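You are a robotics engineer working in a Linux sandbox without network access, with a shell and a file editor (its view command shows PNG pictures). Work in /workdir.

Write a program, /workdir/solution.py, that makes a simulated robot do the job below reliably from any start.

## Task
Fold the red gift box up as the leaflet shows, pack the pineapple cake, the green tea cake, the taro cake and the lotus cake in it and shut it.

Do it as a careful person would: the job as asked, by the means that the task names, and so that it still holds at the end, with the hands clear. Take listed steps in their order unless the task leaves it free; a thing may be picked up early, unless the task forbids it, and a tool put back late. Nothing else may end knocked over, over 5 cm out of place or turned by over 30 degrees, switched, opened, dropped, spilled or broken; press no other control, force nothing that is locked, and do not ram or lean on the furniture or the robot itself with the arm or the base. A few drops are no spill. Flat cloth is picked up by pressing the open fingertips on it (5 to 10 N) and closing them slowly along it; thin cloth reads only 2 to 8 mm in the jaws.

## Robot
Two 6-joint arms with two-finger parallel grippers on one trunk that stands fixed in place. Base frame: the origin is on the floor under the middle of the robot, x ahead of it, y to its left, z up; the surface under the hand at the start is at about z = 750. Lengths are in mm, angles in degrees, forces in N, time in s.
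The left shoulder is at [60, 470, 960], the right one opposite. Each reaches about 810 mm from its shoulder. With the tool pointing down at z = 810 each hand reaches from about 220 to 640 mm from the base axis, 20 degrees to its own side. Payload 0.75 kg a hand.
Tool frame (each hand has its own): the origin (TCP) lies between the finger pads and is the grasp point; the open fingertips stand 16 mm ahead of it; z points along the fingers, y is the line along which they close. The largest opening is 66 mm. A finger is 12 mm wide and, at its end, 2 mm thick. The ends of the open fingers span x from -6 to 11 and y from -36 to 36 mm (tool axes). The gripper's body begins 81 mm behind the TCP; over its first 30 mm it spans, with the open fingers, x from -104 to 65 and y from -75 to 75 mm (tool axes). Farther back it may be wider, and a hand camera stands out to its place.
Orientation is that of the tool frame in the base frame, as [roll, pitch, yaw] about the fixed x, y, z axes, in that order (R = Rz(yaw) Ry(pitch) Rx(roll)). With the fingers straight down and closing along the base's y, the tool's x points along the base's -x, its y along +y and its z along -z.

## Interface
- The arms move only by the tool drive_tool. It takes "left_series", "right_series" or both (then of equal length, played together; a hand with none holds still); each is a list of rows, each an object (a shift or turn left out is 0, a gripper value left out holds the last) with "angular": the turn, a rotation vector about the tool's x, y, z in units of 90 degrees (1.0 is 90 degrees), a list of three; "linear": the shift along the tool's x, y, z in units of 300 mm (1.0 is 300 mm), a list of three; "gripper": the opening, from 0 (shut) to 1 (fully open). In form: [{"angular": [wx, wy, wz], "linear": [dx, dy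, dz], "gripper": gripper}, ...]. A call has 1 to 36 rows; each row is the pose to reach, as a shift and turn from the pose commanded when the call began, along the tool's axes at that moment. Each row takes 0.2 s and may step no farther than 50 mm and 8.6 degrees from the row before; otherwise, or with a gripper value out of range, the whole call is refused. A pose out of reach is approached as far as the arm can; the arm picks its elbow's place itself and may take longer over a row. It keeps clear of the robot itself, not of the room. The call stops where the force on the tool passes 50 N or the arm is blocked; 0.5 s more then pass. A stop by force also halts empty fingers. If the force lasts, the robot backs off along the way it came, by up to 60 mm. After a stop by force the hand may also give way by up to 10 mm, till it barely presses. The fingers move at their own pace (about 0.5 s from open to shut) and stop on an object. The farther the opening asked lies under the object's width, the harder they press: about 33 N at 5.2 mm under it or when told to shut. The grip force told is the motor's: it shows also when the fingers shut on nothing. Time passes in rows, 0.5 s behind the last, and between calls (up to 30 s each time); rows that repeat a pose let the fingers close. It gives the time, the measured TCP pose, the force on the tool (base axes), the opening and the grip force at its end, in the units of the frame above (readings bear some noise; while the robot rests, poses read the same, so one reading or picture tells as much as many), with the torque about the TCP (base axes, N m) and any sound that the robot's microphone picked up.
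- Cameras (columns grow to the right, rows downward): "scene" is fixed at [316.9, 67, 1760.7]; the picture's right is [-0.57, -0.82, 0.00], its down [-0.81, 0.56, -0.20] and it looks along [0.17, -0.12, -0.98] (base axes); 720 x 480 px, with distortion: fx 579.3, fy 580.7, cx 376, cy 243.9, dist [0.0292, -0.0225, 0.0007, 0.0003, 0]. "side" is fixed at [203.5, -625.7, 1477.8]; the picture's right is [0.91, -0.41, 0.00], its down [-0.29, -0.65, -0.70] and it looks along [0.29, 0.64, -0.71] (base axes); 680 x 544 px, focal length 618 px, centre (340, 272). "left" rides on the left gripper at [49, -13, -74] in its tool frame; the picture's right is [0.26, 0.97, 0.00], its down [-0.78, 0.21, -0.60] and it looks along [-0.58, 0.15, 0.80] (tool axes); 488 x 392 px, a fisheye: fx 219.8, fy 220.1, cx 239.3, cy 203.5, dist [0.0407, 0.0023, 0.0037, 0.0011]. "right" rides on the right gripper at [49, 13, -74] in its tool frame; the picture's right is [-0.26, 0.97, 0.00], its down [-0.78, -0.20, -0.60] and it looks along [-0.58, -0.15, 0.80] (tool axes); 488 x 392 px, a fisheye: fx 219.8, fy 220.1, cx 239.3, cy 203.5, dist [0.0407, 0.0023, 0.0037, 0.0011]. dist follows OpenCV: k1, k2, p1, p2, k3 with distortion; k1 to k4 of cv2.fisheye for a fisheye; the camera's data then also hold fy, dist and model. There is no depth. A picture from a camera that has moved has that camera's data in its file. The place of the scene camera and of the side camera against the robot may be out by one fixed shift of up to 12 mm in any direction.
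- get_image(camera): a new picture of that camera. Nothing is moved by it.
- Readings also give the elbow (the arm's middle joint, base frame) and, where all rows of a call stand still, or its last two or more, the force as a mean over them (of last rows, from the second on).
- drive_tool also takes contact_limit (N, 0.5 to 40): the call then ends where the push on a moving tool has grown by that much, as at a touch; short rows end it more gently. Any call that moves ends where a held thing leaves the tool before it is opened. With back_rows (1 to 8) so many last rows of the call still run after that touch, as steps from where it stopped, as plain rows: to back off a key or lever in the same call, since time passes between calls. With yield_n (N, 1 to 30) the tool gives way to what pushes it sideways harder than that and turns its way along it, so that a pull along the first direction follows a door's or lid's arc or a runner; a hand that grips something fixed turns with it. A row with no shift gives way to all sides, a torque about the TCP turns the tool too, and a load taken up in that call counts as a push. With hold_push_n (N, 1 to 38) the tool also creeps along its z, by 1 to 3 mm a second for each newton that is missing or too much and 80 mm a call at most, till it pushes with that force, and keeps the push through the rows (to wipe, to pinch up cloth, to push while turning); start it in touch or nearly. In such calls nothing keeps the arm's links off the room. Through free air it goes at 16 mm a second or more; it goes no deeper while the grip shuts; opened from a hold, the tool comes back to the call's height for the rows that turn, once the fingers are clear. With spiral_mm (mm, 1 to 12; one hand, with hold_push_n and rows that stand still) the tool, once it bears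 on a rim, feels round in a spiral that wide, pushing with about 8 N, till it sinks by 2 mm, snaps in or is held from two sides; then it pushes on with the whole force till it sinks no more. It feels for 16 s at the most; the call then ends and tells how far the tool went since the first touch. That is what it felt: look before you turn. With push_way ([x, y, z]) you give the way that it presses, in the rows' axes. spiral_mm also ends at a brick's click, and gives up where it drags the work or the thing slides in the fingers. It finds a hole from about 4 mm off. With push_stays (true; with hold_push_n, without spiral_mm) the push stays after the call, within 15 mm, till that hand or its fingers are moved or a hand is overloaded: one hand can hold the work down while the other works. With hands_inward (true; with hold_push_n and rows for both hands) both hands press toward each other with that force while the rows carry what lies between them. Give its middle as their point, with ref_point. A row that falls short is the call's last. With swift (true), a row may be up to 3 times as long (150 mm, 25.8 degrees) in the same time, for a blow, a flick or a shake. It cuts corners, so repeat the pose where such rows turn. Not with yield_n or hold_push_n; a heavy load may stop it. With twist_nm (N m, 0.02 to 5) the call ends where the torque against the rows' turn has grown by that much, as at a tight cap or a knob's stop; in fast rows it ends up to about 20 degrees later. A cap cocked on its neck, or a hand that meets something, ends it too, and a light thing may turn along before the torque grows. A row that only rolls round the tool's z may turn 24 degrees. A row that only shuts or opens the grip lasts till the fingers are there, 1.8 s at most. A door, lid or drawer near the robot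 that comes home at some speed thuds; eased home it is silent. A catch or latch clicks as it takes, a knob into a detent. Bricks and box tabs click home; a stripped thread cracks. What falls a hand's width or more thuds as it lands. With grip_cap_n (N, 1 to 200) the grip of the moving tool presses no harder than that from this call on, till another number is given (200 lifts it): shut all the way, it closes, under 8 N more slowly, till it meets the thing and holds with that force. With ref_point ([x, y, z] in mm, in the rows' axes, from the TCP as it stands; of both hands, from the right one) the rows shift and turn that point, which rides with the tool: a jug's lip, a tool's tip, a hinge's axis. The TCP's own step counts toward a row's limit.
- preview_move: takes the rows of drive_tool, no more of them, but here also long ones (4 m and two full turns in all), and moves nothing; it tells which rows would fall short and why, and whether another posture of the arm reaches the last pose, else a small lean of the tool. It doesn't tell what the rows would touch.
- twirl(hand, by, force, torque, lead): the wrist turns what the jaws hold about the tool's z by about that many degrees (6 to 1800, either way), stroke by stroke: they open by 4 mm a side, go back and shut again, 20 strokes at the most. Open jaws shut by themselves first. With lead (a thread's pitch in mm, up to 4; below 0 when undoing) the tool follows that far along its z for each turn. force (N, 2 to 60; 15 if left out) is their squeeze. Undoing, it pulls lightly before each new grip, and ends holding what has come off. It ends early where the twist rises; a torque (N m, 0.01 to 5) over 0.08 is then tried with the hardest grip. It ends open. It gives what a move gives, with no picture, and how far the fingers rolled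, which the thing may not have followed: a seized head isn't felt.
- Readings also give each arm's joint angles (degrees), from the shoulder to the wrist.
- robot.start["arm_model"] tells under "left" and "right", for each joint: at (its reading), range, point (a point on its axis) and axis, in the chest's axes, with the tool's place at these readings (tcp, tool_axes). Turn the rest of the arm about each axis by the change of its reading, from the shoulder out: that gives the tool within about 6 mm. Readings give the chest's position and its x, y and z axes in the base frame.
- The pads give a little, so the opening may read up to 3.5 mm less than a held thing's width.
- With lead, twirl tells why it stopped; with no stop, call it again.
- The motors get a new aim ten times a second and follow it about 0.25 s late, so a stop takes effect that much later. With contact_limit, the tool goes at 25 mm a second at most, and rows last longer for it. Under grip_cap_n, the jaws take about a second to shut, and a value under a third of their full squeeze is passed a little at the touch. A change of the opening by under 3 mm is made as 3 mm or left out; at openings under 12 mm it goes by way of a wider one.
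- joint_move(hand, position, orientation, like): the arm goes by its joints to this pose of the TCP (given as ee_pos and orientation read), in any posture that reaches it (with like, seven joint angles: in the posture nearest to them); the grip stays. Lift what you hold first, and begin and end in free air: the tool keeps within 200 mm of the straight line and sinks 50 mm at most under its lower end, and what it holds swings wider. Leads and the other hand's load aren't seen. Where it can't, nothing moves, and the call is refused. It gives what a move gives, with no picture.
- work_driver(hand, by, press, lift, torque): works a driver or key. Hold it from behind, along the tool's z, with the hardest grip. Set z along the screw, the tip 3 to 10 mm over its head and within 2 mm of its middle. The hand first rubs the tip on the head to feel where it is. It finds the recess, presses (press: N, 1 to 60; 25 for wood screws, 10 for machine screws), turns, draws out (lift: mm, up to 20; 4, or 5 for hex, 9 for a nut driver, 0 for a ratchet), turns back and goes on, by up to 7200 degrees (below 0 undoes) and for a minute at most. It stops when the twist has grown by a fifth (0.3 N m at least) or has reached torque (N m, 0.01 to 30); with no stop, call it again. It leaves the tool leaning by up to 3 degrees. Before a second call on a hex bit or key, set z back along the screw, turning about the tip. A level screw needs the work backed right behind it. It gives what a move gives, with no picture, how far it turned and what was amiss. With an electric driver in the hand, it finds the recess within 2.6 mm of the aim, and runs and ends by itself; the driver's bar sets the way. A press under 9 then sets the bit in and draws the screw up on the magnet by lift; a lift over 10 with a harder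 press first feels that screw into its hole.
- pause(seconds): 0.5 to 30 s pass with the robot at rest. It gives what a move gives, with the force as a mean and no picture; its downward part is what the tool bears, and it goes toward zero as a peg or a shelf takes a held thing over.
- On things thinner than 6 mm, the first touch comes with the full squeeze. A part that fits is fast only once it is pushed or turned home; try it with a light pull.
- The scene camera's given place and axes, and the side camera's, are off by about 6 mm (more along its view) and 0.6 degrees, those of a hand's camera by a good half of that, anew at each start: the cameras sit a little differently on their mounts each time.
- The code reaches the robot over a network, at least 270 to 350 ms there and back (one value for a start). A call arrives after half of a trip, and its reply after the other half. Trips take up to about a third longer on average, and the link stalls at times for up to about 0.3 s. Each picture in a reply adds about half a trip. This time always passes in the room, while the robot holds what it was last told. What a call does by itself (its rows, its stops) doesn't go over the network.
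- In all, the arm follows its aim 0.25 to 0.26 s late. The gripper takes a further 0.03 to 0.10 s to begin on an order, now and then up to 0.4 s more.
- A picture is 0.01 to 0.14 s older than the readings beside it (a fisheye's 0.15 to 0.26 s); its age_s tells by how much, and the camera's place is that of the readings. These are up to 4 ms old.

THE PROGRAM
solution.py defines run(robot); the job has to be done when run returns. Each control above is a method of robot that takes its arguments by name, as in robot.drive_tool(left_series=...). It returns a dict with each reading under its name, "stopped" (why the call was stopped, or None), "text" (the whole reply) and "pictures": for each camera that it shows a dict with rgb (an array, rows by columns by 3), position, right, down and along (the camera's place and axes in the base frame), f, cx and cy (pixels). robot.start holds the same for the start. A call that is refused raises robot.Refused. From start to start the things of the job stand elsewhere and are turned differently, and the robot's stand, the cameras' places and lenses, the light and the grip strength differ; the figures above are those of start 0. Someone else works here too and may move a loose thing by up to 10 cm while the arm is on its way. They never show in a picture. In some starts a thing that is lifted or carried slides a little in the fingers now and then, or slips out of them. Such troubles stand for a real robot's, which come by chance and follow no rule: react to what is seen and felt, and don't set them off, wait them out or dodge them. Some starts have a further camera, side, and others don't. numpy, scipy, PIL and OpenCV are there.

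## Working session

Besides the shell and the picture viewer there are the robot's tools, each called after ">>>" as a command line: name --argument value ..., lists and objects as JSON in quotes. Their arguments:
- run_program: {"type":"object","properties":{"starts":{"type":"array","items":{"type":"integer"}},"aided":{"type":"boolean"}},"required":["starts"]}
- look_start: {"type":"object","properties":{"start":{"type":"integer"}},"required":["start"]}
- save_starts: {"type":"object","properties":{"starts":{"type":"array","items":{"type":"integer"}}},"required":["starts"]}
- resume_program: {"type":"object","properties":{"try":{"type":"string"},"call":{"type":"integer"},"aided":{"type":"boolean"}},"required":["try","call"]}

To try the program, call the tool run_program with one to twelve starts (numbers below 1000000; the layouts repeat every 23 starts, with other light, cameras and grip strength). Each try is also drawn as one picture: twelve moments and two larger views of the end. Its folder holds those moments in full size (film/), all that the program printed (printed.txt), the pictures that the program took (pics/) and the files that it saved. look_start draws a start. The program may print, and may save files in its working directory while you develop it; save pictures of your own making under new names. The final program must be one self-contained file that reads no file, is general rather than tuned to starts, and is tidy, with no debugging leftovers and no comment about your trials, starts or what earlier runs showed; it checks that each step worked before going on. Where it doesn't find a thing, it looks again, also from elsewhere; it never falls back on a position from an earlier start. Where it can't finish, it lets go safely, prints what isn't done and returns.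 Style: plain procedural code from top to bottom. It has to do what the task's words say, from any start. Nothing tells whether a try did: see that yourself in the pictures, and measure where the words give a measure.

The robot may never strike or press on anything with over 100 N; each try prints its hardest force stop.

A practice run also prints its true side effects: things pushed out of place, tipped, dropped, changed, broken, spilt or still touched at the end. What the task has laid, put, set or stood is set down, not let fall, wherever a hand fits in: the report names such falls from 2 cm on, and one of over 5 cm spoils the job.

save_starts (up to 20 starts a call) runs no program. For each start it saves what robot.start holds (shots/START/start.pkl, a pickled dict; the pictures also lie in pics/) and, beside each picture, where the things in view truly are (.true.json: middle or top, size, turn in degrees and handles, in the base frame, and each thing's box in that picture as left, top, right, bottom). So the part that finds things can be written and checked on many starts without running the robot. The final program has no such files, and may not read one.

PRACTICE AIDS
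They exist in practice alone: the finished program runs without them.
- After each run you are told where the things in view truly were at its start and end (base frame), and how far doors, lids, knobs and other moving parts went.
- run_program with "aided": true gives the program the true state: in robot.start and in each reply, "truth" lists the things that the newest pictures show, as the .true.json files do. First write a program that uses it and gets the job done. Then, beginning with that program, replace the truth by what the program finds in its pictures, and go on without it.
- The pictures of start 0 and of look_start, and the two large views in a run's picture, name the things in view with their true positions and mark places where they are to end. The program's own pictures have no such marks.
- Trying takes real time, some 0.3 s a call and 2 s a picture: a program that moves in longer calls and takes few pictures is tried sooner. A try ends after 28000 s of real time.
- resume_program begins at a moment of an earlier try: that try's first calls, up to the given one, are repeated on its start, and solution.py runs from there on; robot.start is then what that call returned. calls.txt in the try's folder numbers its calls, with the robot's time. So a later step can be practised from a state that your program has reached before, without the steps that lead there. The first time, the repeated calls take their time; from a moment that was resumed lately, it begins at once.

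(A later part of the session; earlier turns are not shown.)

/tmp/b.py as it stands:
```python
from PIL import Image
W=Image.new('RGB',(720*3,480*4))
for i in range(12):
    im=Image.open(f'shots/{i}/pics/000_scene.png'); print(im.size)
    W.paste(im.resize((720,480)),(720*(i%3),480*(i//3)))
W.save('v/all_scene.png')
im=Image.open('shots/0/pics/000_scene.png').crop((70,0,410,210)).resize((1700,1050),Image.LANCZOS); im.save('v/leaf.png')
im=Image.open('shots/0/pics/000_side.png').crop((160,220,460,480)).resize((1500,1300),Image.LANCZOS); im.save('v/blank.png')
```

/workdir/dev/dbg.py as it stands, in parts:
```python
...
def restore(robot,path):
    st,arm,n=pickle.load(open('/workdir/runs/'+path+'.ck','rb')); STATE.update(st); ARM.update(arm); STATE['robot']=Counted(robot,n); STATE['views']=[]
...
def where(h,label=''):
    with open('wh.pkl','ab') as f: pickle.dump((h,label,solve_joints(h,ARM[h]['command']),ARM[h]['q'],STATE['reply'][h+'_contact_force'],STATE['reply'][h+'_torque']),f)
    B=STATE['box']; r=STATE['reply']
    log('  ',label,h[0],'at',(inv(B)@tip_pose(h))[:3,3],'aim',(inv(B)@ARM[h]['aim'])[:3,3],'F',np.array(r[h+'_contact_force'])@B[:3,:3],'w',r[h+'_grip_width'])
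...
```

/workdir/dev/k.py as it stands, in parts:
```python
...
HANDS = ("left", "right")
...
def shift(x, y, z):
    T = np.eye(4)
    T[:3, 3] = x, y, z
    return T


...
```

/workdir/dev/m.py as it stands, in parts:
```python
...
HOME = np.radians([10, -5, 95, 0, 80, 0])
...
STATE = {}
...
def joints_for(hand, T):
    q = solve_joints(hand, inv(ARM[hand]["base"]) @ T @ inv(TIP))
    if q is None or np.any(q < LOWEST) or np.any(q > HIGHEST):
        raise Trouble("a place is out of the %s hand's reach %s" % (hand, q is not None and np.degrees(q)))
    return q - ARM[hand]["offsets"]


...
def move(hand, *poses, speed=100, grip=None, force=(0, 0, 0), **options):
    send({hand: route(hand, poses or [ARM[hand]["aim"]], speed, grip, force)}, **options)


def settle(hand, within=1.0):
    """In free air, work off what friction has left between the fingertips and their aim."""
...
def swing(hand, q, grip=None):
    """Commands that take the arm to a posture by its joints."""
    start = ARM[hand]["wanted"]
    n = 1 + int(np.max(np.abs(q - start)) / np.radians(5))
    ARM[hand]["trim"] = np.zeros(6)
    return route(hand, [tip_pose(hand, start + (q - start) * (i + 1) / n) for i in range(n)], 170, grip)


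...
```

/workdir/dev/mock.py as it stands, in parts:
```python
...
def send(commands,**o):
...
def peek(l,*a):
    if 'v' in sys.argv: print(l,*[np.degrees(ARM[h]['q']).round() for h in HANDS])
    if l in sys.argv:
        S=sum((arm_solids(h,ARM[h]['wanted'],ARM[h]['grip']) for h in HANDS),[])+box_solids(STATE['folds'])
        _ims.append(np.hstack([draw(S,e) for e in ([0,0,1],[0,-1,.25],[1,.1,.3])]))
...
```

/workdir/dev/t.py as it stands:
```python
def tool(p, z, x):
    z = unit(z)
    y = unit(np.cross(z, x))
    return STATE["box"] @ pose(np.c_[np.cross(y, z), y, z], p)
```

```bash
cd /workdir/dev && cat k.py b.py m.py
```

```text
import numpy as np
import cv2
from scipy.optimize import least_squares
from scipy.spatial.transform import Rotation as Rot

HANDS = ("left", "right")
SIDE = {"left": 1.0, "right": -1.0}
UPPER, FORE, WRIST = np.hypot(60.0, 300.0), 300.0, 199.7
BEND = np.arctan2(60.0, 300.0)


def unit(v):
    v = np.asarray(v, float)
    return v / np.linalg.norm(v)


def turn(axis, angle):
    """Homogeneous turn by angle (radians) about axis 0, 1 or 2."""
    i, j = (axis + 1) % 3, (axis + 2) % 3
    T = np.eye(4)
    T[i, i] = T[j, j] = np.cos(angle)
    T[j, i] = np.sin(angle)
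    T[i, j] = -T[j, i]
    return T


def shift(x, y, z):
    T = np.eye(4)
    T[:3, 3] = x, y, z
    return T


def pose(R, p):
    T = np.eye(4)
    T[:3, :3], T[:3, 3] = R, p
    return T


def twist(v):
    return pose(cv2.Rodrigues(np.array(v[3:6], float))[0], v[:3])


def untwist(T):
    return np.r_[T[:3, 3], Rot.from_matrix(T[:3, :3]).as_rotvec()]


def inv(T):
    return pose(T[:3, :3].T, -T[:3, :3].T @ T[:3, 3])


def apply(T, P):
    return np.asarray(P, float) @ T[:3, :3].T + T[:3, 3]


def links(hand, q):
    """Frames after each of the six joints, then the tool frame."""
    s = SIDE[hand]
    out = [shift(60, 470 * s, 959.9) @ turn(2, -s * q[0])]
    out.append(out[-1] @ turn(1, q[1]))
    out.append(out[-1] @ shift(60, 0, 300) @ turn(1, q[2]))
    out.append(out[-1] @ turn(2, -s * q[3]))
    out.append(out[-1] @ shift(0, 0, FORE) @ turn(1, q[4]))
    out.append(out[-1] @ turn(2, -s * q[5]))
    out.append(out[-1] @ shift(0, 0, WRIST))
    return out


def solve_joints(hand, T):
    """Joint angles for a tool pose, elbow up and wrist bent down; None if out of reach."""
    s = SIDE[hand]
    w = apply(T, [0, 0, -WRIST]) - [60, 470 * s, 959.9]
    d = np.linalg.norm(w)
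    if d > UPPER + FORE - 0.5:
        return None
    q0 = -s * np.arctan2(w[1], w[0])
    q1 = np.arctan2(np.hypot(w[0], w[1]), w[2]) - np.arccos((UPPER ** 2 + d * d - FORE ** 2) / (2 * UPPER * d)) - BEND
    q2 = np.arccos((d * d - UPPER ** 2 - FORE ** 2) / (2 * UPPER * FORE)) + BEND
    M = (turn(2, -s * q0) @ turn(1, q1 + q2))[:3, :3].T @ T[:3, :3]
    return np.array([q0, q1, q2, -s * np.arctan2(M[1, 2], M[0, 2]), np.arccos(np.clip(M[2, 2], -1, 1)),
                     -s * np.arctan2(M[2, 1], -M[2, 0])])


def read_pose(reply, hand):
    return pose(Rot.from_euler("xyz", reply[hand + "_orientation"], degrees=True).as_matrix(), reply[hand + "_ee_pos"])


def read_joints(reply, hand):
    return np.radians(np.delete(reply[hand + "_joint angles"], 2))


def camera_pose(pic):
    R = Rot.from_matrix(np.c_[pic["right"], pic["down"], pic["along"]]).as_matrix()
    return pose(R, pic["position"])


def project(pic, P):
    """Pixels of points given in the camera's own axes."""
    x, y, z = P[..., 0], P[..., 1], P[..., 2]
    k = pic.get("dist")
    if pic.get("model") == "fisheye":
        r = np.hypot(x, y) + 1e-9
        t = np.arctan2(r, z)
        g = t * np.polyval([k[3], k[2], k[1], k[0], 1], t * t) / r
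        a, b = x * g, y * g
    else:
        z = np.maximum(z, 1.0)
        a, b = x / z, y / z
        if k is not None:
            r2 = np.minimum(a * a + b * b, 1.5)
            g = np.polyval([k[4], k[1], k[0], 1], r2)
            a, b = (a * g + 2 * k[2] * a * b + k[3] * (r2 + 2 * a * a),
                    b * g + k[2] * (r2 + 2 * b * b) + 2 * k[3] * a * b)
    return np.stack([pic["cx"] + pic["f"] * a, pic["cy"] + pic.get("fy", pic["f"]) * b], -1)


# ---------------------------------------------------------------- the box

def mirrored(half):
    return half + [(-u, v) for u, v in half[::-1]]


def make_panels():
    """name -> (parent, axis of the crease, its sense, its place, outline in the flat blank)."""
    notch = [(11 * np.sin(a), -107 + 11 * np.cos(a)) for a in np.radians([10, 30, 50, 70, 90])]
    panels = {
        "floor": (None, 0, 0, 0, mirrored([(88.3, -54), (88.3, 54)])),
        "front": ("floor", 0, -1, -54, mirrored(notch + [(85, -107), (85, -54)])),
        "back": ("floor", 0, 1, 54, mirrored([(85, 54), (85, 107)])),
        "lid": ("back", 0, 1, 107, mirrored([(77, 107), (77, 211.4)])),
        "tuck": ("lid", 0, 1, 211.4, mirrored([(72, 211.4), (72, 238), (69.7, 246), (65, 252.5), (58, 256.7), (50, 258)])),
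    }
    ear = [(85, 56), (131, 57), (135, 61), (135, 88.5), (110, 103), (85, 104.5)]
    wing = [(77, 108.5), (89, 113), (99, 121), (110, 135), (120.5, 154), (120.5, 189.5), (77, 204.5)]
    for s, n in ((1, "+"), (-1, "-")):
        for name, parent, at, outline in (
                ("outer", "floor", 88.3, [(88.3, -55), (142, -55), (142, 55), (88.3, 55)]),
                ("top", "outer" + n, 141.3, [(141.3, -51), (148.1, -51), (148.1, 51), (141.3, 51)]),
                ("inner", "top" + n, 148.1, [(148.1, -51), (199.3, -48), (199.3, 48), (148.1, 51)]),
                ("fear", "front", 85, [(u, -v) for u, v in ear[::-1]]),
                ("bear", "back", 85, ear),
                ("wing", "lid", 77, wing)):
            panels[name + n] = (parent, 1, -s, s * at, [(s * u, v) for u, v in outline[::s]])
    return panels


PANELS = make_panels()
CARD = 3.0


def panel_frames(folds):
    """Where each panel of the flat blank lies in the box's frame, for fold angles in degrees."""
    frames = {}
    for name, (parent, axis, sense, at, _) in PANELS.items():
        if parent is None:
            frames[name] = np.eye(4)
            continue
        p = np.array([at * axis, at * (1 - axis), CARD / 2])
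        frames[name] = frames[parent] @ shift(*p) @ turn(axis, sense * np.radians(folds.get(name, 0))) @ shift(*-p)
    return frames


def make_rims():
    """name -> points along the panel's outline and the outward direction at each."""
    rims = {}
    for name, panel in PANELS.items():
        corners = np.array(panel[4], float)
        points, normals, dense = [], [], []
        for a, b in zip(corners, np.roll(corners, -1, 0)):
            n = max(1, int(np.linalg.norm(b - a) / 5))
            d = unit(b - a)
            points += [np.r_[a + (b - a) * (i + 0.5) / n, 0] for i in range(n)]
            dense += [np.r_[a + (b - a) * i / n, 0] for i in range(n)]
            normals += [[d[1], -d[0], 0]] * n
        rims[name] = np.array(points), np.array(normals), np.array(dense)
    return rims


RIMS = make_rims()


def silhouette(pic, view, folds):
    """Rim points of the model that lie on its outline in the picture: panel, point, pixel, outward direction."""
    frames = panel_frames(folds)
    h, w = pic["rgb"].shape[:2]
    mask = np.zeros((h, w), np.uint8)
    names, points, pixels, normals = [], [], [], []
    for name, (P, N, dense) in RIMS.items():
        T = view @ frames[name]
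        for z in (0, CARD / 2, CARD):
            cv2.fillPoly(mask, [np.round(project(pic, apply(T, dense + [0, 0, z])) * 8).astype(np.int32)], 1, shift=3)
        low, high = project(pic, apply(T, P)), project(pic, apply(T, P + [0, 0, CARD]))
        along = project(pic, apply(T, P + np.cross([0, 0, 1], N))) - low
        n = np.c_[along[:, 1], -along[:, 0]] / (np.linalg.norm(along, axis=1)[:, None] + 1e-9)
        n *= np.sign(np.sum(n * (project(pic, apply(T, P + N)) - low), 1))[:, None]
        upper = np.sum((high - low) * n, 1) > 0
        names += [name] * len(P)
        points.append(P + np.outer(upper, [0, 0, CARD]))
        pixels.append(np.where(upper[:, None], high, low))
        normals.append(n)
    names, points, pixels, normals = np.array(names), np.vstack(points), np.vstack(pixels), np.vstack(normals)
    keep = np.all((pixels > 6) & (pixels < [w - 7, h - 7]), 1)
    for step in (2, 4):
        at = np.clip(np.round(pixels + step * normals).astype(int), 0, [w - 1, h - 1])
        keep &= mask[at[:, 1], at[:, 0]] == 0
    return names[keep], points[keep], pixels[keep], normals[keep], mask


def redness(pic):
    """How much of each pixel is red card (0 to 1), and its brightness against the table's."""
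    if "red" not in pic:
        rgb = cv2.GaussianBlur(pic["rgb"].astype(np.float32), (0, 0), 0.7)
        low = rgb.min(2)
        pale = rgb[(low > 0.55 * rgb.max(2)) & (low > 0.7 * np.percentile(low, 98))]
        rgb /= np.median(pale, 0) if len(pale) > 50 else 160.0
        rest = np.maximum(rgb[..., 1], 0.5 * (rgb[..., 1] + rgb[..., 2]))
        pic["even"] = rgb
        pic["red"] = (rgb[..., 0] - rest) / (rgb[..., 0] + rest + 0.15)
    return pic["red"], pic["even"]


def find_edges(pic, pixels, normals, reach):
    """For each outline point, how far outward the card really ends; NaN where that isn't seen."""
    red, even = redness(pic)
    steps = np.arange(-reach - 3, reach + 3.01, 0.5)
    at = (pixels[:, None] + steps[None, :, None] * normals[:, None]).astype(np.float32)
    r = cv2.remap(red, at[..., 0], at[..., 1], cv2.INTER_LINEAR)
    g = cv2.remap(even[..., 1], at[..., 0], at[..., 1], cv2.INTER_LINEAR)
    slope = g[:, 7:-5] - g[:, 5:-7]
    good = (r[:, 1:-11] > 0.2) & (r[:, 11:-1] < 0.14) & (g[:, 11:-1] > 0.55) & (slope > 0.04)
    good &= (slope >= g[:, 8:-4] - g[:, 6:-6]) & (slope >= g[:, 6:-6] - g[:, 4:-8])
    best = np.argmin(np.where(good, np.abs(steps[6:-6]) - 10 * slope, 1e3), 1)
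    rows = np.arange(len(pixels))
    a, b, c = (g[rows, best + 7 + k] - g[rows, best + 5 + k] for k in (-1, 0, 1))
    fine = 0.25 * (a - c) / np.minimum(a - 2 * b + c, -1e-6)
    return np.where(good[rows, best], steps[6:-6][best] + np.clip(fine, -0.5, 0.5), np.nan)


# ---------------------------------------------------------------- moving the arms

TIP = shift(2.5, 0, 16)
MASSES = [(1, 0.79, [20, 0, 226]), (2, 0.32, [0, 0, 106]), (3, 0.41, [0, 0, 251]), (4, 0.12, [0, 0, 47]),
          (5, 0.85, [-17, 0, 109])]
STIFFNESS = np.array([200.0, 350.0, 300.0, 78.0, 37.0, 10.4])
SAG = np.radians([0, 0.145, 0.09, 0.4, 0.3, 0])
DRAG = np.radians([0.16, 0.33, 0.42, 0.2, 0.2, 0.25])
DRAG_BY_LOAD = np.radians([0, 0.058, 0, 0, 0, 0])
HOME = np.radians([10, -5, 95, 0, 80, 0])
LOWEST = np.radians([-100, -95, 16, -160, 14, -165])
HIGHEST = np.radians([120, 67, 170, 160, 120, 165])

STATE = {}
ARM = {}


class Trouble(Exception):
    """A step could not be done."""


def jacobian(hand, q, point=None, frames=None):
    """Shift (mm) and turn of a point on the arm for each radian of each joint."""
    frames = frames or links(hand, q)
    point = (frames[6] @ TIP)[:3, 3] if point is None else point
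    axes = np.array([frames[i][:3, 1] if i in (1, 2, 4) else -SIDE[hand] * frames[i][:3, 2] for i in range(6)])
    return np.c_[np.cross(axes, point - np.array([F[:3, 3] for F in frames[:6]])), axes].T


def weight_torque(hand, q):
    frames = links(hand, q)
    return sum(-9.81e-3 * mass * jacobian(hand, q, apply(frames[k], at), frames)[2] * (np.arange(6) <= k)
               for k, mass, at in MASSES)


def tip_pose(hand, q=None):
    """Where the fingertips truly are."""
    arm = ARM[hand]
    return arm["base"] @ links(hand, (arm["q"] if q is None else q) + arm["offsets"])[6] @ TIP


def joints_for(hand, T):
    q = solve_joints(hand, inv(ARM[hand]["base"]) @ T @ inv(TIP))
    if q is None or np.any(q < LOWEST) or np.any(q > HIGHEST):
        raise Trouble("a place is out of the %s hand's reach %s" % (hand, q is not None and np.degrees(q)))
    return q - ARM[hand]["offsets"]


def note(reply):
    STATE["reply"] = reply
    for hand in HANDS:
        q = read_joints(reply, hand)
        miss = read_pose(reply, hand)[:3, 3] - links(hand, q)[6][:3, 3]
        J = jacobian(hand, q)[:3]
        ARM[hand]["q"] = q + J.T @ np.linalg.solve(J @ J.T + 1e4 * np.eye(3), miss)
    return reply


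def jump(hand, q):
    """Go to a posture by the joints. This also makes the commanded pose known again."""
    T = links(hand, q)[6]
    note(STATE["robot"].joint_move(hand=hand, position=T[:3, 3].tolist(),
                                   orientation=Rot.from_matrix(T[:3, :3]).as_euler("xyz", degrees=True).tolist()))
    ARM[hand].update(command=T, wanted=q, aim=tip_pose(hand, q), lean=np.zeros(6), trim=np.zeros(6), force=np.zeros(3))


def command_for(hand, T, force):
    """The pose to command so that the soft arm, with its sag and friction, gets to T and pushes there."""
    arm = ARM[hand]
    q = joints_for(hand, T)
    load = weight_torque(hand, q)
    arm["lean"] = np.clip(arm["lean"] + (q - arm["wanted"]) / np.radians(0.1), -1, 1)
    arm.update(wanted=q, aim=T, force=force)
    push = jacobian(hand, q)[:3].T @ force / 1000 / STIFFNESS
    return links(hand, q - SAG * load + arm["lean"] * (DRAG + DRAG_BY_LOAD * np.abs(load)) + push + arm["trim"])[6]


def blend(A, B, t):
    step = untwist(inv(A) @ B)
    return A @ twist(step * t)


def send(commands, **options):
    """Play lists of (commanded pose, opening), one list a hand."""
    count = max(len(rows) for rows in commands.values())
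    last = {hand: ARM[hand]["command"] for hand in commands}
    queue = []
    for i in range(count):
        goal = {hand: rows[min(i, len(rows) - 1)] for hand, rows in commands.items()}
        steps = [untwist(inv(last[hand]) @ goal[hand][0]) for hand in goal]
        n = 1 + int(max(max(np.linalg.norm(v[:3]) / 45, np.linalg.norm(v[3:]) / np.radians(8)) for v in steps))
        queue += [{hand: (blend(last[hand], T, (k + 1) / n), grip) for hand, (T, grip) in goal.items()} for k in range(n)]
        last = {hand: goal[hand][0] for hand in goal}
    while queue:
        n = 1
        while n < min(36, len(queue)) and all(np.linalg.norm(untwist(inv(ARM[hand]["command"]) @ T)[3:]) < 1.5 and
                                              np.linalg.norm((inv(ARM[hand]["command"]) @ T)[:3, 3]) < 295
                                              for hand, (T, _) in queue[n].items()):
            n += 1
        part, queue = queue[:n], queue[n:]
        series = {}
        for hand in commands:
            steps = [untwist(inv(ARM[hand]["command"]) @ row[hand][0]) for row in part]
            series[hand + "_series"] = [{"linear": (v[:3] / 300).tolist(), "angular": (v[3:] / (np.pi / 2)).tolist(),
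                                         "gripper": float(row[hand][1] / 66)} for v, row in zip(steps, part)]
        reply = note(STATE["robot"].drive_tool(**series, **options))
        for hand in commands:
            ARM[hand]["command"], ARM[hand]["grip"] = part[-1][hand]
        STATE["heard"] += [line for line in reply["text"].splitlines() if "click" in line or "sound" in line]
        if reply["stopped"]:
            raise Trouble("a move was stopped: %s" % reply["stopped"])


def route(hand, poses, speed=100, grip=None, force=(0, 0, 0)):
    """Commands along straight lines through the given fingertip poses, at a speed in mm/s."""
    arm = ARM[hand]
    poses = [arm["aim"]] + list(poses)
    steps = [untwist(inv(A) @ B) for A, B in zip(poses, poses[1:])]
    ends = np.cumsum([max(np.linalg.norm(v[:3]), 120 * np.linalg.norm(v[3:]), 1e-6) for v in steps])
    n = max(2, int(np.ceil(ends[-1] / (0.2 * speed))))
    marks = np.linspace(0, ends[-1], n + 1)[1:]
    if ends[-1] / n > 5:
        marks = np.r_[marks[:-1], ends[-1] - np.array([0.35, 0.08, 0]) * ends[-1] / n]
    before, rows = arm["force"], []
    for k, t in enumerate(np.interp(marks, np.r_[0, ends], np.arange(len(poses)))):
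        i = min(int(t), len(steps) - 1)
        push = before + (np.asarray(force) - before) * min(1, (k + 1) / 2)
        rows.append((command_for(hand, blend(poses[i], poses[i + 1], t - i), push), arm["grip"] if grip is None else grip))
    return rows


def move(hand, *poses, speed=100, grip=None, force=(0, 0, 0), **options):
    send({hand: route(hand, poses or [ARM[hand]["aim"]], speed, grip, force)}, **options)


def settle(hand, within=1.0):
    """In free air, work off what friction has left between the fingertips and their aim."""
    arm = ARM[hand]
    for _ in range(3):
        if np.linalg.norm(tip_pose(hand)[:3, 3] - arm["aim"][:3, 3]) < within:
            break
        miss = arm["wanted"] - arm["q"]
        off = np.abs(miss) * np.linalg.norm(jacobian(hand, arm["q"])[:3], axis=0) > 0.4 * within
        behind = off & (miss * arm["lean"] > 0) & (np.abs(arm["lean"]) > 0.9)
        arm["trim"] = np.clip(arm["trim"] + np.where(behind, miss, 0), -0.01, 0.01)
        arm["lean"] = np.where(off, np.sign(miss), arm["lean"])
        move(hand)


def swing(hand, q, grip=None):
    """Commands that take the arm to a posture by its joints."""
    start = ARM[hand]["wanted"]
    n = 1 + int(np.max(np.abs(q - start)) / np.radians(5))
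    ARM[hand]["trim"] = np.zeros(6)
    return route(hand, [tip_pose(hand, start + (q - start) * (i + 1) / n) for i in range(n)], 170, grip)


def begin(robot):
    STATE.update(robot=robot, heard=[], fixed={}, views=[], folds={})
    for hand in HANDS:
        mount = inv(read_pose(robot.start, hand) @ TIP) @ camera_pose(robot.start["pictures"][hand])
        ARM[hand] = dict(base=np.eye(4), offsets=np.zeros(6), given_mount=mount, mount=mount, grip=66.0)
    for name in ("scene", "side"):
        if name in robot.start["pictures"]:
            STATE["fixed"][name] = camera_pose(robot.start["pictures"][name])
    for hand in HANDS:
        jump(hand, HOME)
```

```bash
cd /workdir/dev && cat c.py t.py dbg.py e5.py mk.sh pk.sh
```

```text
# ---------------------------------------------------------------- seeing

def snap(name):
    """A new picture, with the camera's corrected pose."""
    pic = dict(STATE["robot"].get_image(camera=name)["pictures"][name], name=name)
    pic["pose"] = tip_pose(name) @ ARM[name]["mount"] if name in HANDS else STATE["fixed"][name]
    return pic


def level(x, y, z, yaw):
    return shift(x, y, z) @ turn(2, yaw)


def from_above(pic, image, z, cell):
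    """The image laid out on the level plane z: rows along x from 0, columns along y from -750."""
    X, Y = np.meshgrid(np.arange(0, 900, cell), np.arange(-750, 750, cell), indexing="ij")
    at = project(pic, apply(inv(pic["pose"]), np.stack([X, Y, np.full(X.shape, z)], -1))).astype(np.float32)
    return cv2.remap(image, at[..., 0], at[..., 1], cv2.INTER_LINEAR)


def search_blank(pic, z):
    """Rough pose of the flat blank in a picture, and the share of it that is seen red."""
    red, even = redness(pic)
    votes = np.where(red > 0.22, 1.0, np.where(even[..., 1] > 0.6, -1.0, 0.0)).astype(np.float32)
    plan = from_above(pic, votes, z + CARD, 4.0)
    best = (-np.inf, None)
    for yaw in np.radians(np.arange(0, 360, 3)):
        shape = np.zeros((151, 151), np.float32)
        for panel in PANELS.values():
            corners = np.array(panel[4]) @ turn(2, yaw)[:2, :2].T / 4 + 75
            cv2.fillPoly(shape, [np.round(corners[:, ::-1] * 8).astype(np.int32)], 1, shift=3)
        score = cv2.filter2D(plan, -1, 2 * shape - cv2.dilate(shape, np.ones((7, 7))), borderType=cv2.BORDER_CONSTANT)
        i, j = np.unravel_index(np.argmax(score), score.shape)
        if score[i, j] / shape.sum() > best[0]:
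            best = (score[i, j] / shape.sum(), level(4.0 * i, 4.0 * j - 750, z, yaw))
    return best


def fit_view(pic, view, reaches):
    """Pose of the flat blank in the camera's axes, and how firmly the picture fixes it; None if it doesn't fit."""
    for reach in reaches:
        _, P, pixels, normals, _ = silhouette(pic, view, {})
        gap = find_edges(pic, pixels, normals, reach) if len(P) else np.zeros(0)
        seen = np.isfinite(gap)
        if seen.sum() < 50:
            return None
        P, normals, goal = P[seen], normals[seen], (pixels + normals * gap[:, None])[seen]
        for _ in range(4):
            misses = [np.sum((project(pic, apply(view @ twist(v), P)) - goal) * normals, 1)
                      for v in np.vstack([np.zeros(6), 1e-4 * np.eye(6)])]
            J = (np.array(misses[1:]) - misses[0]).T / 1e-4
            weight = 1 / (1 + (5 * misses[0] / reach) ** 2)
            firmness = J.T @ (J * weight[:, None]) + np.diag([0.01] * 3 + [100] * 3)
            view = view @ twist(-np.linalg.solve(firmness, J.T @ (weight * misses[0])))
    return (view, firmness) if np.median(np.abs(misses[0])) < 0.45 else None


def calibrate():
    """Fit joint offsets, camera mounts and the blank's places to all pictures of the flat blank."""
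    views, places = STATE["views"], STATE["places"]
    rigid = np.r_[1, 1, 1, np.radians([1, 1, 1])]
    spreads = {"table": np.array([30.0])}
    for hand in HANDS:
        spreads[hand, "offsets"] = np.radians([1.5, 0.7, 1, 3, 3, 2])
        spreads[hand, "mount"] = rigid * [3, 3, 3, 0.5, 0.5, 0.3]
        spreads[hand, "base"] = rigid * [1.5, 1.5, 1.5, 0.25, 0.25, 0.1]
    spreads.update({name: rigid * [8, 8, 12, 0.7, 0.7, 0.7] for name in STATE["fixed"]})
    spreads.update({i: np.array([30, 30, 0.1]) for i in range(len(places))})
    cuts = np.cumsum([len(v) for v in spreads.values()])

    def unpack(x):
        return {key: part * spreads[key] for key, part in zip(spreads, np.split(x, cuts[:-1]))}

    def place(p, i):
        return places[i] @ level(p[i][0], p[i][1], p["table"][0], p[i][2])

    def camera(p, pic):
        name = pic["name"]
        if name not in HANDS:
            return camera_pose(pic) @ twist(p[name])
        return (base(p, name) @ links(name, pic["q"] + p[name, "offsets"])[6] @ TIP @ twist(p[name, "mount"])
                @ ARM[name]["given_mount"])

    def base(p, hand):
        return shift(60, 470 * SIDE[hand], 900) @ twist(p[hand, "base"]) @ shift(-60, -470 * SIDE[hand], -900)

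    def misfit(x, fits):
        p = unpack(x)
        return np.concatenate([x] + [root @ untwist(inv(view) @ inv(camera(p, pic)) @ place(p, pic["place"]))
                                     for pic, view, root in fits])

    x = np.zeros(cuts[-1])
    for wide in (True, False):
        fits, p = [], unpack(x)
        for pic in views:
            reaches = (36, 30, 24, 18, 12, 8, 5, 3) if wide and pic["name"] in HANDS else (10, 6, 3, 3)
            fit = fit_view(pic, inv(camera(p, pic)) @ place(p, pic["place"]), reaches)
            if fit:
                doubt = 0.3 * np.linalg.inv(fit[1]) + np.diag((rigid * [0.4, 0.4, 0.4, 0.08, 0.08, 0.08]) ** 2)
                fits.append((pic, fit[0], np.linalg.cholesky(np.linalg.inv(doubt)).T))
        result = least_squares(misfit, x, args=(fits,), loss="soft_l1", f_scale=2.5, max_nfev=12)
        x = result.x
    p = unpack(x)
    for hand in HANDS:
        arm = ARM[hand]
        arm.update(base=base(p, hand), offsets=p[hand, "offsets"], mount=twist(p[hand, "mount"]) @ arm["given_mount"])
        arm["aim"] = tip_pose(hand, arm["wanted"])
    for pic in views:
        if pic["name"] not in HANDS:
            STATE["fixed"][pic["name"]] = camera(p, pic)
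    places[:] = [place(p, i) for i in range(len(places))]
    STATE["box"] = places[-1]
    good = np.abs(result.fun[len(x):].reshape(-1, 6)).max(1) < 5
    return {name: sum(ok for ok, fit in zip(good, fits) if fit[0]["name"] == name) for name in HANDS + tuple(STATE["fixed"])}


LOOKS = [[-8, 45, 48, -14, 86, -72], [12, 27, 88, -41, 64, -56], [4, 13, 105, -52, 53, -17], [-5, 20, 90, -6, 72, -27],
         [0, 14, 113, 24, 30, 10], [0, 33, 72, 23, 81, 37], [-2, 40, 54, 27, 59, 112], [-14, 28, 93, 60, 35, 104]]


def survey(looks):
    """Take pictures of the flat blank with every camera, and calibrate on them."""
    STATE.setdefault("places", []).append(STATE["box"])
    place = len(STATE["places"]) - 1
    STATE["views"] += [dict(snap(name), place=place) for name in STATE["fixed"]]
    middle = apply(STATE["box"], [0, 35, 0])
    for hand in HANDS:
        waist = np.arctan2(470 - SIDE[hand] * middle[1], middle[0] - 60)
        for look in looks:
            rows = swing(hand, np.radians(look) + [waist, 0, 0, 0, 0, 0], 66)
            send({hand: rows + rows[-1:] * 2})
            STATE["views"].append(dict(snap(hand), place=place, q=ARM[hand]["q"]))
        send({hand: swing(hand, HOME)})
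    return calibrate()


def tool(p, z, x):
    z = unit(z)
    y = unit(np.cross(z, x))
    return STATE["box"] @ pose(np.c_[np.cross(y, z), y, z], p)

# ---- debug helpers
import pickle, time, traceback
def log(*a):
    with open('log.txt','a') as f: print(*a,file=f)
np.set_printoptions(suppress=True,linewidth=200,precision=1)
SHORT={'front wall':'front','back wall':'back','lid':'lid','tuck flap':'tuck'}
for _s,_n in (('right','+'),('left','-')):
    for _a,_b in (('outer wall','outer'),('wall top','top'),('inner wall','inner'),('front ear','fear'),('back ear','bear'),('lid wing','wing')): SHORT[_s+' '+_a]=_b+_n
class Counted:
    def __init__(s,r,n=0): s.r=r; s.n=n; s.start=r.start; s.truth={}
    def __getattr__(s,k):
        def f(**kw):
            s.n+=1; r=getattr(s.r,k)(**kw)
            if k in('drive_tool','joint_move','pause'):
                for l in r['text'].splitlines():
                    if not l.startswith(('clock','left_','right_','chest','left joints allow','right joints allow')): log('   !',s.n,l)
            if k=='get_image':
                for t in r.get('truth',[]): s.truth[t['name']]=t
            return r
        return f
def checkpoint(name):
    st={k:v for k,v in STATE.items() if k not in('robot','views')}
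    pickle.dump((st,ARM,STATE['robot'].n),open(name+'.ck','wb')); log('CHECKPOINT',name,'call',STATE['robot'].n)
def restore(robot,path):
    st,arm,n=pickle.load(open('/workdir/runs/'+path+'.ck','rb')); STATE.update(st); ARM.update(arm); STATE['robot']=Counted(robot,n); STATE['views']=[]
_k=[0]
def peek(label,cams=('scene','side','left','right')):
    rb=STATE['robot']; rb.truth={}; ims=[]; pics=[]
    for c in cams:
        if c not in HANDS and c not in STATE['fixed']: continue
        p=snap(c); im=p['rgb']; pics.append(p)
        if c not in HANDS:
            m=apply(inv(p['pose'])@STATE['box'],[0,30,50]); u=project(p,m); s=400/(p['f']*400/m[2])
            im=cv2.warpAffine(im,np.array([[s,0,240-s*u[0]],[0,s,196-s*u[1]]]),(480,392),flags=cv2.INTER_CUBIC)
        ims.append((255*(im/255.)**0.7).astype(np.uint8))
    im=np.ascontiguousarray(np.hstack(ims)); cv2.putText(im,'%d %s'%(_k[0],label),(5,20),0,0.7,(0,0,255),2)
    cv2.imwrite('pk%02d.png'%_k[0],im[...,::-1])
    T=rb.truth; b=T.get('red gift box')
    pickle.dump((pics,T,{k:v for k,v in STATE.items() if k in('box','folds')},{h:(tip_pose(h),ARM[h]['q'],ARM[h]['grip']) for h in HANDS}),open('pk%02d.pkl'%_k[0],'wb'))
    log('#%d %s:'%(_k[0],label),' '.join('%s=%d'%(SHORT[n[13:]],t['now']) for n,t in sorted(T.items()) if 'now' in t and (abs(t['now'])>0.6)), '| box',b and (b['centre'],b['yaw'],b['tilt']),STATE['heard'][-2:]); _k[0]+=1
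def where(h,label=''):
    with open('wh.pkl','ab') as f: pickle.dump((h,label,solve_joints(h,ARM[h]['command']),ARM[h]['q'],STATE['reply'][h+'_contact_force'],STATE['reply'][h+'_torque']),f)
    B=STATE['box']; r=STATE['reply']
    log('  ',label,h[0],'at',(inv(B)@tip_pose(h))[:3,3],'aim',(inv(B)@ARM[h]['aim'])[:3,3],'F',np.array(r[h+'_contact_force'])@B[:3,:3],'w',r[h+'_grip_width'])
def run(robot):
    try: main(robot)
    except Exception: log(traceback.format_exc()); print('EXC')
def main(robot):
    restore(robot,'005_start21/cal')
    for h,o,s,trials in (('right','left',1,[(199.3,0,.25,10,30),(135,75,.25,10,30),(120.5,172,.25,6,30),(135,-75,.6,10,30)]),
                       ('left','right',-1,[(199.3,0,.6,10,60),(135,75,.1,10,30),(120.5,172,.25,14,60),(135,-75,.25,6,60)])):
        L=lambda u,v,z:tool([u*s,v,z],[0.2*s,0,-1],[-s,-1,0])
        send({o:swing(o,joints_for(o,L(-100,50,130)),66)})
        U=STATE['box'][:3,0]*s
        for e,v,t,F,sp in trials:
            hv=np.clip(v,-50,150); hu=-70
            move(o,L(hu,hv,30)); move(o,L(hu,hv,8.5),speed=20); move(o,force=(0,0,-18))
            R=lambda u,z:tool([u*s,v,z],[-t*s,0,-1],[0,-1,0])@shift(0,33*np.sign(tool([u,0,z],[-t*s,0,-1],[0,-1,0])[2,1]),0)
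            send({h:swing(h,joints_for(h,R(e+3,60)),66)})
            move(h,R(e+2.5,8)); settle(h); move(h,R(e+2.5,0),speed=15); where(h)
            move(h,R(e,.5),speed=15,force=-F*U); where(h)
            move(h,R(e,5),R(e-1,10),R(e-2,15),speed=sp,force=-F*U); where(h); peek('up',[h])
            move(h,R(e+5,15)); peek('off',[h])
            move(h,R(e+15,60)); move(o); move(o,L(hu,hv,30))
        move(o,L(hu,hv,100))
        for x in HANDS: send({x:swing(x,HOME)})
#!/bin/bash
cd /workdir/dev; cat k.py b.py m.py c.py $(ls t.py 2>/dev/null) dbg.py $1 > ../solution.py; python3 -m py_compile ../solution.py
#!/bin/bash
# pk.sh [run] idx... : stack peek pictures into v/m.png
python3 - "$@" <<'P'
import sys,glob,cv2,numpy as np
a=sys.argv[1:]; run=sorted(glob.glob('/workdir/runs/*'))[-1]
if a and '_' in a[0]: run='/workdir/runs/'+a.pop(0)
fs=[f'{run}/pk{int(i):02d}.png' for i in a] or sorted(glob.glob(run+'/pk*.png'))
rows=[[]]
for f in fs:
    im=cv2.imread(f)
    if im is None: continue
    if sum(i.shape[1] for i in rows[-1])+im.shape[1]>1960: rows.append([])
    rows[-1].append(im)
rows=[np.hstack(r) for r in rows]; w=max(r.shape[1] for r in rows)
cv2.imwrite('/workdir/v/m.png',np.vstack([np.pad(r,((0,0),(0,w-r.shape[1]),(0,0))) for r in rows]))
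P
```

```bash
cd /workdir/dev && cat mock.py geo.py e4.py; ls ../start0/pics ../v; cat ../runs/011_start21/log.txt
```

```text
import os,sys
os.makedirs('/tmp/mock',exist_ok=True); os.chdir('/tmp/mock')
exec(open('/workdir/solution.py').read()); exec(open('/workdir/dev/geo.py').read())
MOCK=True
class Mock:
    start={}
    def drive_tool(s,**k): return {'stopped':None,'text':''}
    pause=drive_tool
def note(r):
    for h in HANDS: ARM[h]['q']=ARM[h]['wanted']; r[h+'_contact_force']=[0,0,0]; r[h+'_grip_width']=max(2,ARM[h]['grip'])
    STATE['reply']=r
    return r
_send=send; _cf=command_for; _Q={}; _ims=[]
def command_for(h,T,f):
    C=_cf(h,T,f); _Q[C.tobytes()]=ARM[h]['wanted']; return C
def send(commands,**o):
    n=max(map(len,commands.values())); worst={}
    for i in sorted(set(range(0,n,2))|{n-1}):
        S={}
        for h in HANDS:
            if h in commands: C,g=commands[h][min(i,len(commands[h])-1)]; S[h]=arm_solids(h,_Q[C.tobytes()],g)
            else: S[h]=arm_solids(h,ARM[h]['wanted'],ARM[h]['grip'])
        res={'hands':(gap(S['left'],S['right']),10)}
        for h in commands:
            res['plat '+h]=(gap(S[h],PLAT),25)
            body=[s for s in S[h] if not s[0].startswith('fing')]
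            res['table '+h]=(min((round(apply(T,s[0])[:,2].min()-STATE['box'][2,3]),k) for k,T,s in body),26)
            res['box '+h]=(gap(body,box_solids(STATE['folds'])),5)
        for k,(g,lim) in res.items():
            if g[0]<lim and g<worst.get(k,(1e9,)): worst[k]=g+(f'{i+1}/{n}',)
    if worst: print('  WARN',[f'{f.name}:{f.lineno}' for f in traceback.extract_stack()[1:-1] if f.name not in('move',)],worst)
    _send(commands,**o)
log=print; checkpoint=lambda n:0; where=lambda *a:0
def peek(l,*a):
    if 'v' in sys.argv: print(l,*[np.degrees(ARM[h]['q']).round() for h in HANDS])
    if l in sys.argv:
        S=sum((arm_solids(h,ARM[h]['wanted'],ARM[h]['grip']) for h in HANDS),[])+box_solids(STATE['folds'])
        _ims.append(np.hstack([draw(S,e) for e in ([0,0,1],[0,-1,.25],[1,.1,.3])]))
try: main(Mock()); print('mock ok')
except Exception: print(traceback.format_exc()[-900:])
if _ims: cv2.imwrite('/workdir/v/mock.png',np.vstack(_ims))
from scipy.spatial import ConvexHull
import itertools, functools
def _box(x,y,z): return np.array(list(itertools.product(x,y,z)),float)
def _solid(V):
    H=ConvexHull(V); pts=[]
    for s in H.simplices:
        for a,b in ((0,1),(1,2),(0,2)):
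            pts+=list(np.linspace(V[s[a]],V[s[b]],2+int(np.linalg.norm(V[s[a]]-V[s[b]])/7)))
    return V,np.unique(H.equations.round(4),axis=0),np.unique(np.round(pts),axis=0),H
@functools.lru_cache(None)
def hand_parts(h,g):
    P={'bar':_box((-30,22),(-75,75),(-132,-97)),'d405':_box((-107,-62),(-22,22),(-152,-108)),'stem':_box((-62,-20),(-12,12),(-140,-110)),
       'fish':_box((38,63),(-14*SIDE[h]-12,-14*SIDE[h]+12),(-112,-85)),'motor':_box((-24,24),(-30,30),(-232,-130))}
    for s in (1,-1):
        P['fing%+d'%s]=np.vstack([_box(x,(s*g/2,s*(g/2+t)),(z,)) for x,t,z in (((-5.5,5.5),2,0),((-28,25),19,-58),((-25,22),24,-97))])
    return {k:_solid(v) for k,v in P.items()}
FOREARM=_solid(_box((-22,22),(-30,30),(0,305)))
def arm_solids(h,q,g):
    T=tip_pose(h,q); out=[(k,T,s) for k,s in hand_parts(h,round(g)).items()]
    out.append(('fore',ARM[h]['base']@links(h,q+ARM[h]['offsets'])[3],FOREARM)); return out
PSOL={n:_solid(np.array([[u,v,z] for u,v in p[4] for z in (0,3)],float)) for n,p in PANELS.items()}
def box_solids(folds): return [(n,STATE['box']@F,PSOL[n]) for n,F in panel_frames(folds).items()]
PLAT=[('plat',np.eye(4),_solid(_box((100,200),(-550,550),(800,835))))]
def gap1(a,b):
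    T=inv(b[1])@a[1]
    ca,cb=a[2][0].mean(0),b[2][0].mean(0)
    d=np.linalg.norm(apply(T,ca)-cb)-np.linalg.norm(a[2][0]-ca,axis=1).max()-np.linalg.norm(b[2][0]-cb,axis=1).max()
    if d>30: return d
    return min((apply(T,a[2][2])@b[2][1][:,:3].T+b[2][1][:,3]).max(1).min(),(apply(inv(T),b[2][2])@a[2][1][:,:3].T+a[2][1][:,3]).max(1).min())
def gap(A,B): return min((round(gap1(a,b)),a[0],b[0]) for a in A for b in B)
def draw(solids,eye,size=480,span=560):
    B=STATE['box']; z=-unit(eye); x=unit(np.cross(z,[0,0,1]) if abs(z[2])<.99 else [1,0,0]); V=inv(B@pose(np.c_[x,np.cross(z,x),z],[0,20,80]))
    im=np.full((size,size,3),235,np.uint8); zb=np.full((size,size),1e9); Y,X=np.mgrid[:size,:size]
    for n,T,s in solids:
        P=apply(V@T,s[0])*size/span+[size/2,size/2,0]; col=np.array((60,60,230) if n in PANELS else (230,160,60) if n=='d405' else (60,200,60) if n=='fish' else (150,150,150))
        for tri in s[3].simplices:
            t=P[tri]; nn=np.cross(t[1]-t[0],t[2]-t[0])
            if abs(nn[2])<1e-3: continue
            m=np.zeros((size,size),np.uint8); cv2.fillConvexPoly(m,np.round(t[:,:2]).astype(np.int32),1)
            i=np.nonzero(m); d=np.clip(t[0,2]-(nn[0]*(i[1]-t[0,0])+nn[1]*(i[0]-t[0,1]))/nn[2],t[:,2].min(),t[:,2].max()); k=d<zb[i]
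            zb[i[0][k],i[1][k]]=d[k]; im[i[0][k],i[1][k]]=col*(.45+.55*abs(unit(nn)@unit([.4,.6,1])))
    im[np.abs(cv2.Laplacian(np.minimum(zb,1e3),-1))>8]=0
    return im
def main(robot):
    restore(robot,'010_start21/held')
    h='right'
    R=lambda u,z,t=1.0:tool([u,0,z],[-t,0,-1],[0,-1,0])@shift(0,33*np.sign(tool([u,0,z],[-t,0,-1],[0,-1,0])[2,1]),0)
    arc=lambda a,r,t=1.0:R(88.3+r*np.cos(np.radians(a)),1.5+r*np.sin(np.radians(a)),t)
    U=STATE['box'][:3,0]
    move(h,R(202,8)); settle(h); move(h,R(202,1),speed=15)
    move(h,R(199,1.5),speed=15,force=-3*U); where(h)
    for z in (4,6,8,11):
        move(h,R(199,z),speed=15,force=-2*U); where(h); peek('z%d'%z,['right'])
    move(h,R(205,11)); move(h,R(204,2.5),speed=15); where(h); peek('down',['right'])
    move(h,R(196,2.5),R(180,5),speed=15); where(h); peek('in',['right'])
    for a in (30,60,90,120):
        move(h,*[arc(b,85) for b in range(10,a+1,10)],speed=60); where(h); peek('to%d'%a,['right','scene'])
        move(h,*[arc(b,85) for b in range(a,0,-10)],arc(3,88),speed=60); peek('back',['right','side'])
    STATE['robot'].pause(seconds=30); peek('wait',['right','side'])
../start0/pics:
000_left.json
000_left.png
000_right.json
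000_right.png
000_scene.json
000_scene.png
000_side.json
000_side.png

../v:
all_scene.png
blank.png
c.png
leaf.png
m.png
top.png
    r at [176.2   0.3  25.4] aim [175.7   0.   24.8] F [ 3.5 -3.2  3.2] w 66.0
    r at [175.6   0.2  28. ] aim [175.7   0.   27.3] F [ 0.3  0.8 -3.7] w 66.0
#0 z4:  | box ([356.0, 37.0, 748.0], -89.0, 0) []
    r at [173.5  -0.4  30.7] aim [175.7   0.   29.3] F [-1.2  2.4 -3.9] w 66.0
#1 z6:  | box ([356.0, 37.0, 748.0], -89.0, 0) []
    r at [172.4  -1.2  32.4] aim [175.7   0.   31.3] F [-2.7  4.  -4.7] w 66.0
#2 z8:  | box ([356.0, 37.0, 748.0], -89.0, 0) []
    r at [173.4  -3.2  35. ] aim [175.7   0.   34.3] F [-2.6  2.5 -5.2] w 66.0
#3 z11:  | box ([356.0, 37.0, 748.0], -89.0, 0) []
    r at [181.3  -1.   26. ] aim [180.7   0.   25.8] F [ 2.5 -3.   2.9] w 66.0
#4 down:  | box ([356.0, 37.0, 748.0], -89.0, 0) []
    r at [173.5  10.   24.9] aim [156.7   0.   28.3] F [14.  -5.8  5.5] w 66.0
#5 in:  | box ([359.0, 39.0, 748.0], -87.0, 0) []
    r at [138.5  -0.2  65.2] aim [138.6   0.   67.3] F [-0.  -0.4 -3.5] w 66.0
#6 to30:  | box ([361.0, 41.0, 748.0], -86.0, 0) []
#7 back:  | box ([361.0, 41.0, 748.0], -86.0, 0) []
    r at [107.6  -0.7  98.2] aim [107.5   0.   98.4] F [ 1.  -0.1 -3.9] w 66.0
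#8 to60:  | box ([361.0, 41.0, 748.0], -86.0, 0) []
#9 back:  | box ([361.0, 41.0, 748.0], -86.0, 0) []
    r at [ 74.7   8.  107.2] aim [ 65.    0.  109.8] F [16.  -7.8  6. ] w 65.0
#10 to90:  | box ([363.0, 42.0, 748.0], -86.0, 0) []
#11 back:  | box ([363.0, 42.0, 748.0], -86.0, 0) []
    r at [ 54.6  39.6 100.7] aim [22.5  0.  98.4] F [30.4 -8.1 12.1] w 64.3
#12 to120:  | box ([385.0, 61.0, 748.0], -80.0, 0) []
#13 back:  | box ([378.0, 53.0, 748.0], -81.0, 0) []
#14 wait:  | box ([378.0, 53.0, 748.0], -81.0, 0) []
```

View /workdir/start0/pics/000_side.png

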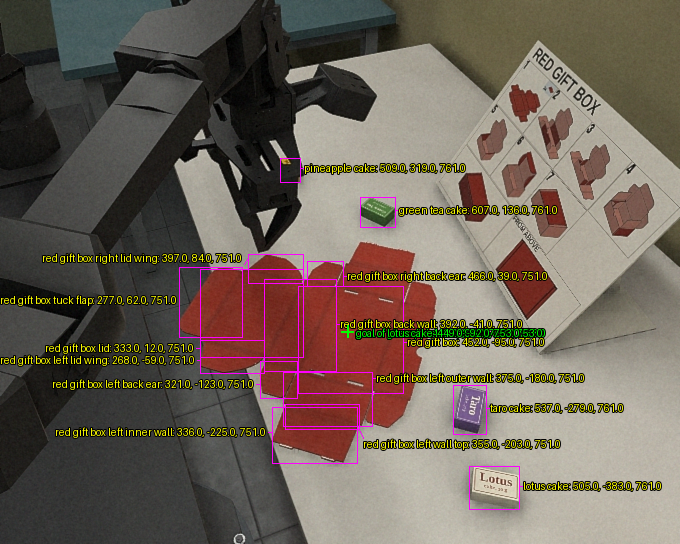

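```bash
cd /workdir && sed -i 's/hv=np.clip(v,-50,150); hu=-70/hv=np.clip(v,-50,120); hu=-75/' dev/e5.py && dev/mk.sh e5.py && python3 dev/mock.py
```

```text
Traceback (most recent call last):
  File "/workdir/dev/mock.py", line 39, in <module>
    try: main(Mock()); print('mock ok')
         ~~~~^^^^^^^^
  File "<string>", line 607, in main
  File "<string>", line 370, in move
  File "<string>", line 365, in route
  File "/workdir/dev/mock.py", line 15, in command_for
    C=_cf(h,T,f); _Q[C.tobytes()]=ARM[h]['wanted']; return C
  File "<string>", line 307, in command_for
  File "<string>", line 282, in joints_for
Trouble: a place is out of the right hand's reach [37.6 67.5 31.  11.7 73.5 34.5]
```

```bash
cd /workdir && sed -i 's/\[0.2\*s,0,-1\],\[-s,-1,0\]/[0.25*s,0.15,-1],[-s,-1,0]/' dev/e5.py && dev/mk.sh e5.py && python3 dev/mock.py
```

```text
Traceback (most recent call last):
  File "/workdir/dev/mock.py", line 39, in <module>
    try: main(Mock()); print('mock ok')
         ~~~~^^^^^^^^
  File "<string>", line 607, in main
  File "<string>", line 370, in move
  File "<string>", line 365, in route
  File "/workdir/dev/mock.py", line 15, in command_for
    C=_cf(h,T,f); _Q[C.tobytes()]=ARM[h]['wanted']; return C
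  File "<string>", line 307, in command_for
  File "<string>", line 282, in joints_for
Trouble: a place is out of the right hand's reach [37.6 67.5 31.  11.7 73.5 34.5]
```

```bash
cd /workdir && cat > dev/e5.py <<'E'
def main(robot):
    restore(robot,'005_start21/cal')
    for h,o,s,trials in (('right','left',1,[(199.3,0,.25,10,30),(135,75,.25,10,30),(135,-75,.6,10,30)]),
                       ('left','right',-1,[(199.3,0,.6,10,60),(135,75,.1,10,30),(120.5,172,.25,14,60),(135,-75,.25,6,60)])):
        L=lambda u,v,z:tool([u*s,v,z],[0.3*s,0.15,-1],[-s,-1,0])
        send({o:swing(o,joints_for(o,L(-100,50,130)),66)})
        U=STATE['box'][:3,0]*s
        for e,v,t,F,sp in trials:
            hv=np.clip(v,-50,100); hu=-75
            move(o,L(hu,hv,30),grip=30); move(o,L(hu,hv,6),speed=20); move(o,force=(0,0,-18))
            R=lambda u,z:tool([u*s,v,z],[-t*s,0,-1],[0,-1,0])@shift(0,33*np.sign(tool([u,0,z],[-t*s,0,-1],[0,-1,0])[2,1]),0)
            send({h:swing(h,joints_for(h,R(e+3,60)),66)})
            move(h,R(e+2.5,8)); settle(h); move(h,R(e+2.5,0),speed=15); where(h)
            move(h,R(e,.5),speed=15,force=-F*U); where(h)
            move(h,R(e,5),R(e-1,10),R(e-2,15),speed=sp,force=-F*U); where(h); peek('up',[h])
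            move(h,R(e+5,15)); peek('off',[h])
            move(h,R(e+15,60)); move(o); move(o,L(hu,hv,30))
        move(o,L(hu,hv,100))
        for x in HANDS: send({x:swing(x,HOME)})
E
dev/mk.sh e5.py && python3 dev/mock.py
```

```text
  WARN ['main:604'] {'plat left': (24, 'fish', 'plat', '9/9')}
  WARN ['main:604'] {'plat left': (20, 'bar', 'plat', '5/7')}
  WARN ['main:604'] {'plat left': (21, 'bar', 'plat', '2/2')}
  WARN ['main:607'] {'plat right': (21, 'fish', 'plat', '5/5')}
  WARN ['main:607'] {'plat right': (21, 'fish', 'plat', '3/3')}
  WARN ['main:608'] {'plat right': (21, 'fish', 'plat', '2/2')}
  WARN ['main:609'] {'plat right': (21, 'fish', 'plat', '3/3')}
  WARN ['main:610'] {'plat right': (21, 'fish', 'plat', '2/2')}
  WARN ['main:611'] {'plat right': (24, 'fish', 'plat', '1/5')}
  WARN ['main:611'] {'plat left': (21, 'bar', 'plat', '2/2')}
  WARN ['main:611'] {'plat left': (21, 'bar', 'plat', '1/4')}
  WARN ['main:604'] {'plat right': (20, 'bar', 'plat', '6/6')}
  WARN ['main:604'] {'plat right': (20, 'bar', 'plat', '2/2')}
  WARN ['main:607'] {'plat left': (19, 'fish', 'plat', '5/5')}
  WARN ['main:607'] {'plat left': (19, 'fish', 'plat', '3/3')}
  WARN ['main:608'] {'plat left': (19, 'fish', 'plat', '2/2')}
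  WARN ['main:609'] {'plat left': (19, 'fish', 'plat', '4/4')}
  WARN ['main:610'] {'plat left': (19, 'fish', 'plat', '2/2')}
  WARN ['main:611'] {'plat right': (20, 'bar', 'plat', '2/2')}
  WARN ['main:611'] {'plat right': (23, 'bar', 'plat', '1/4')}
mock ok
```

```bash
cd /workdir && sed -i 's/hv=np.clip(v,-50,100)/hv=np.clip(v,-25,100)/; s/(135,-75,.6,10,30)/(135,-68,.6,10,30)/; s/(135,-75,.25,6,60)/(135,-68,.25,6,60)/' dev/e5.py && dev/mk.sh e5.py && python3 dev/mock.py
```

```text
mock ok
```

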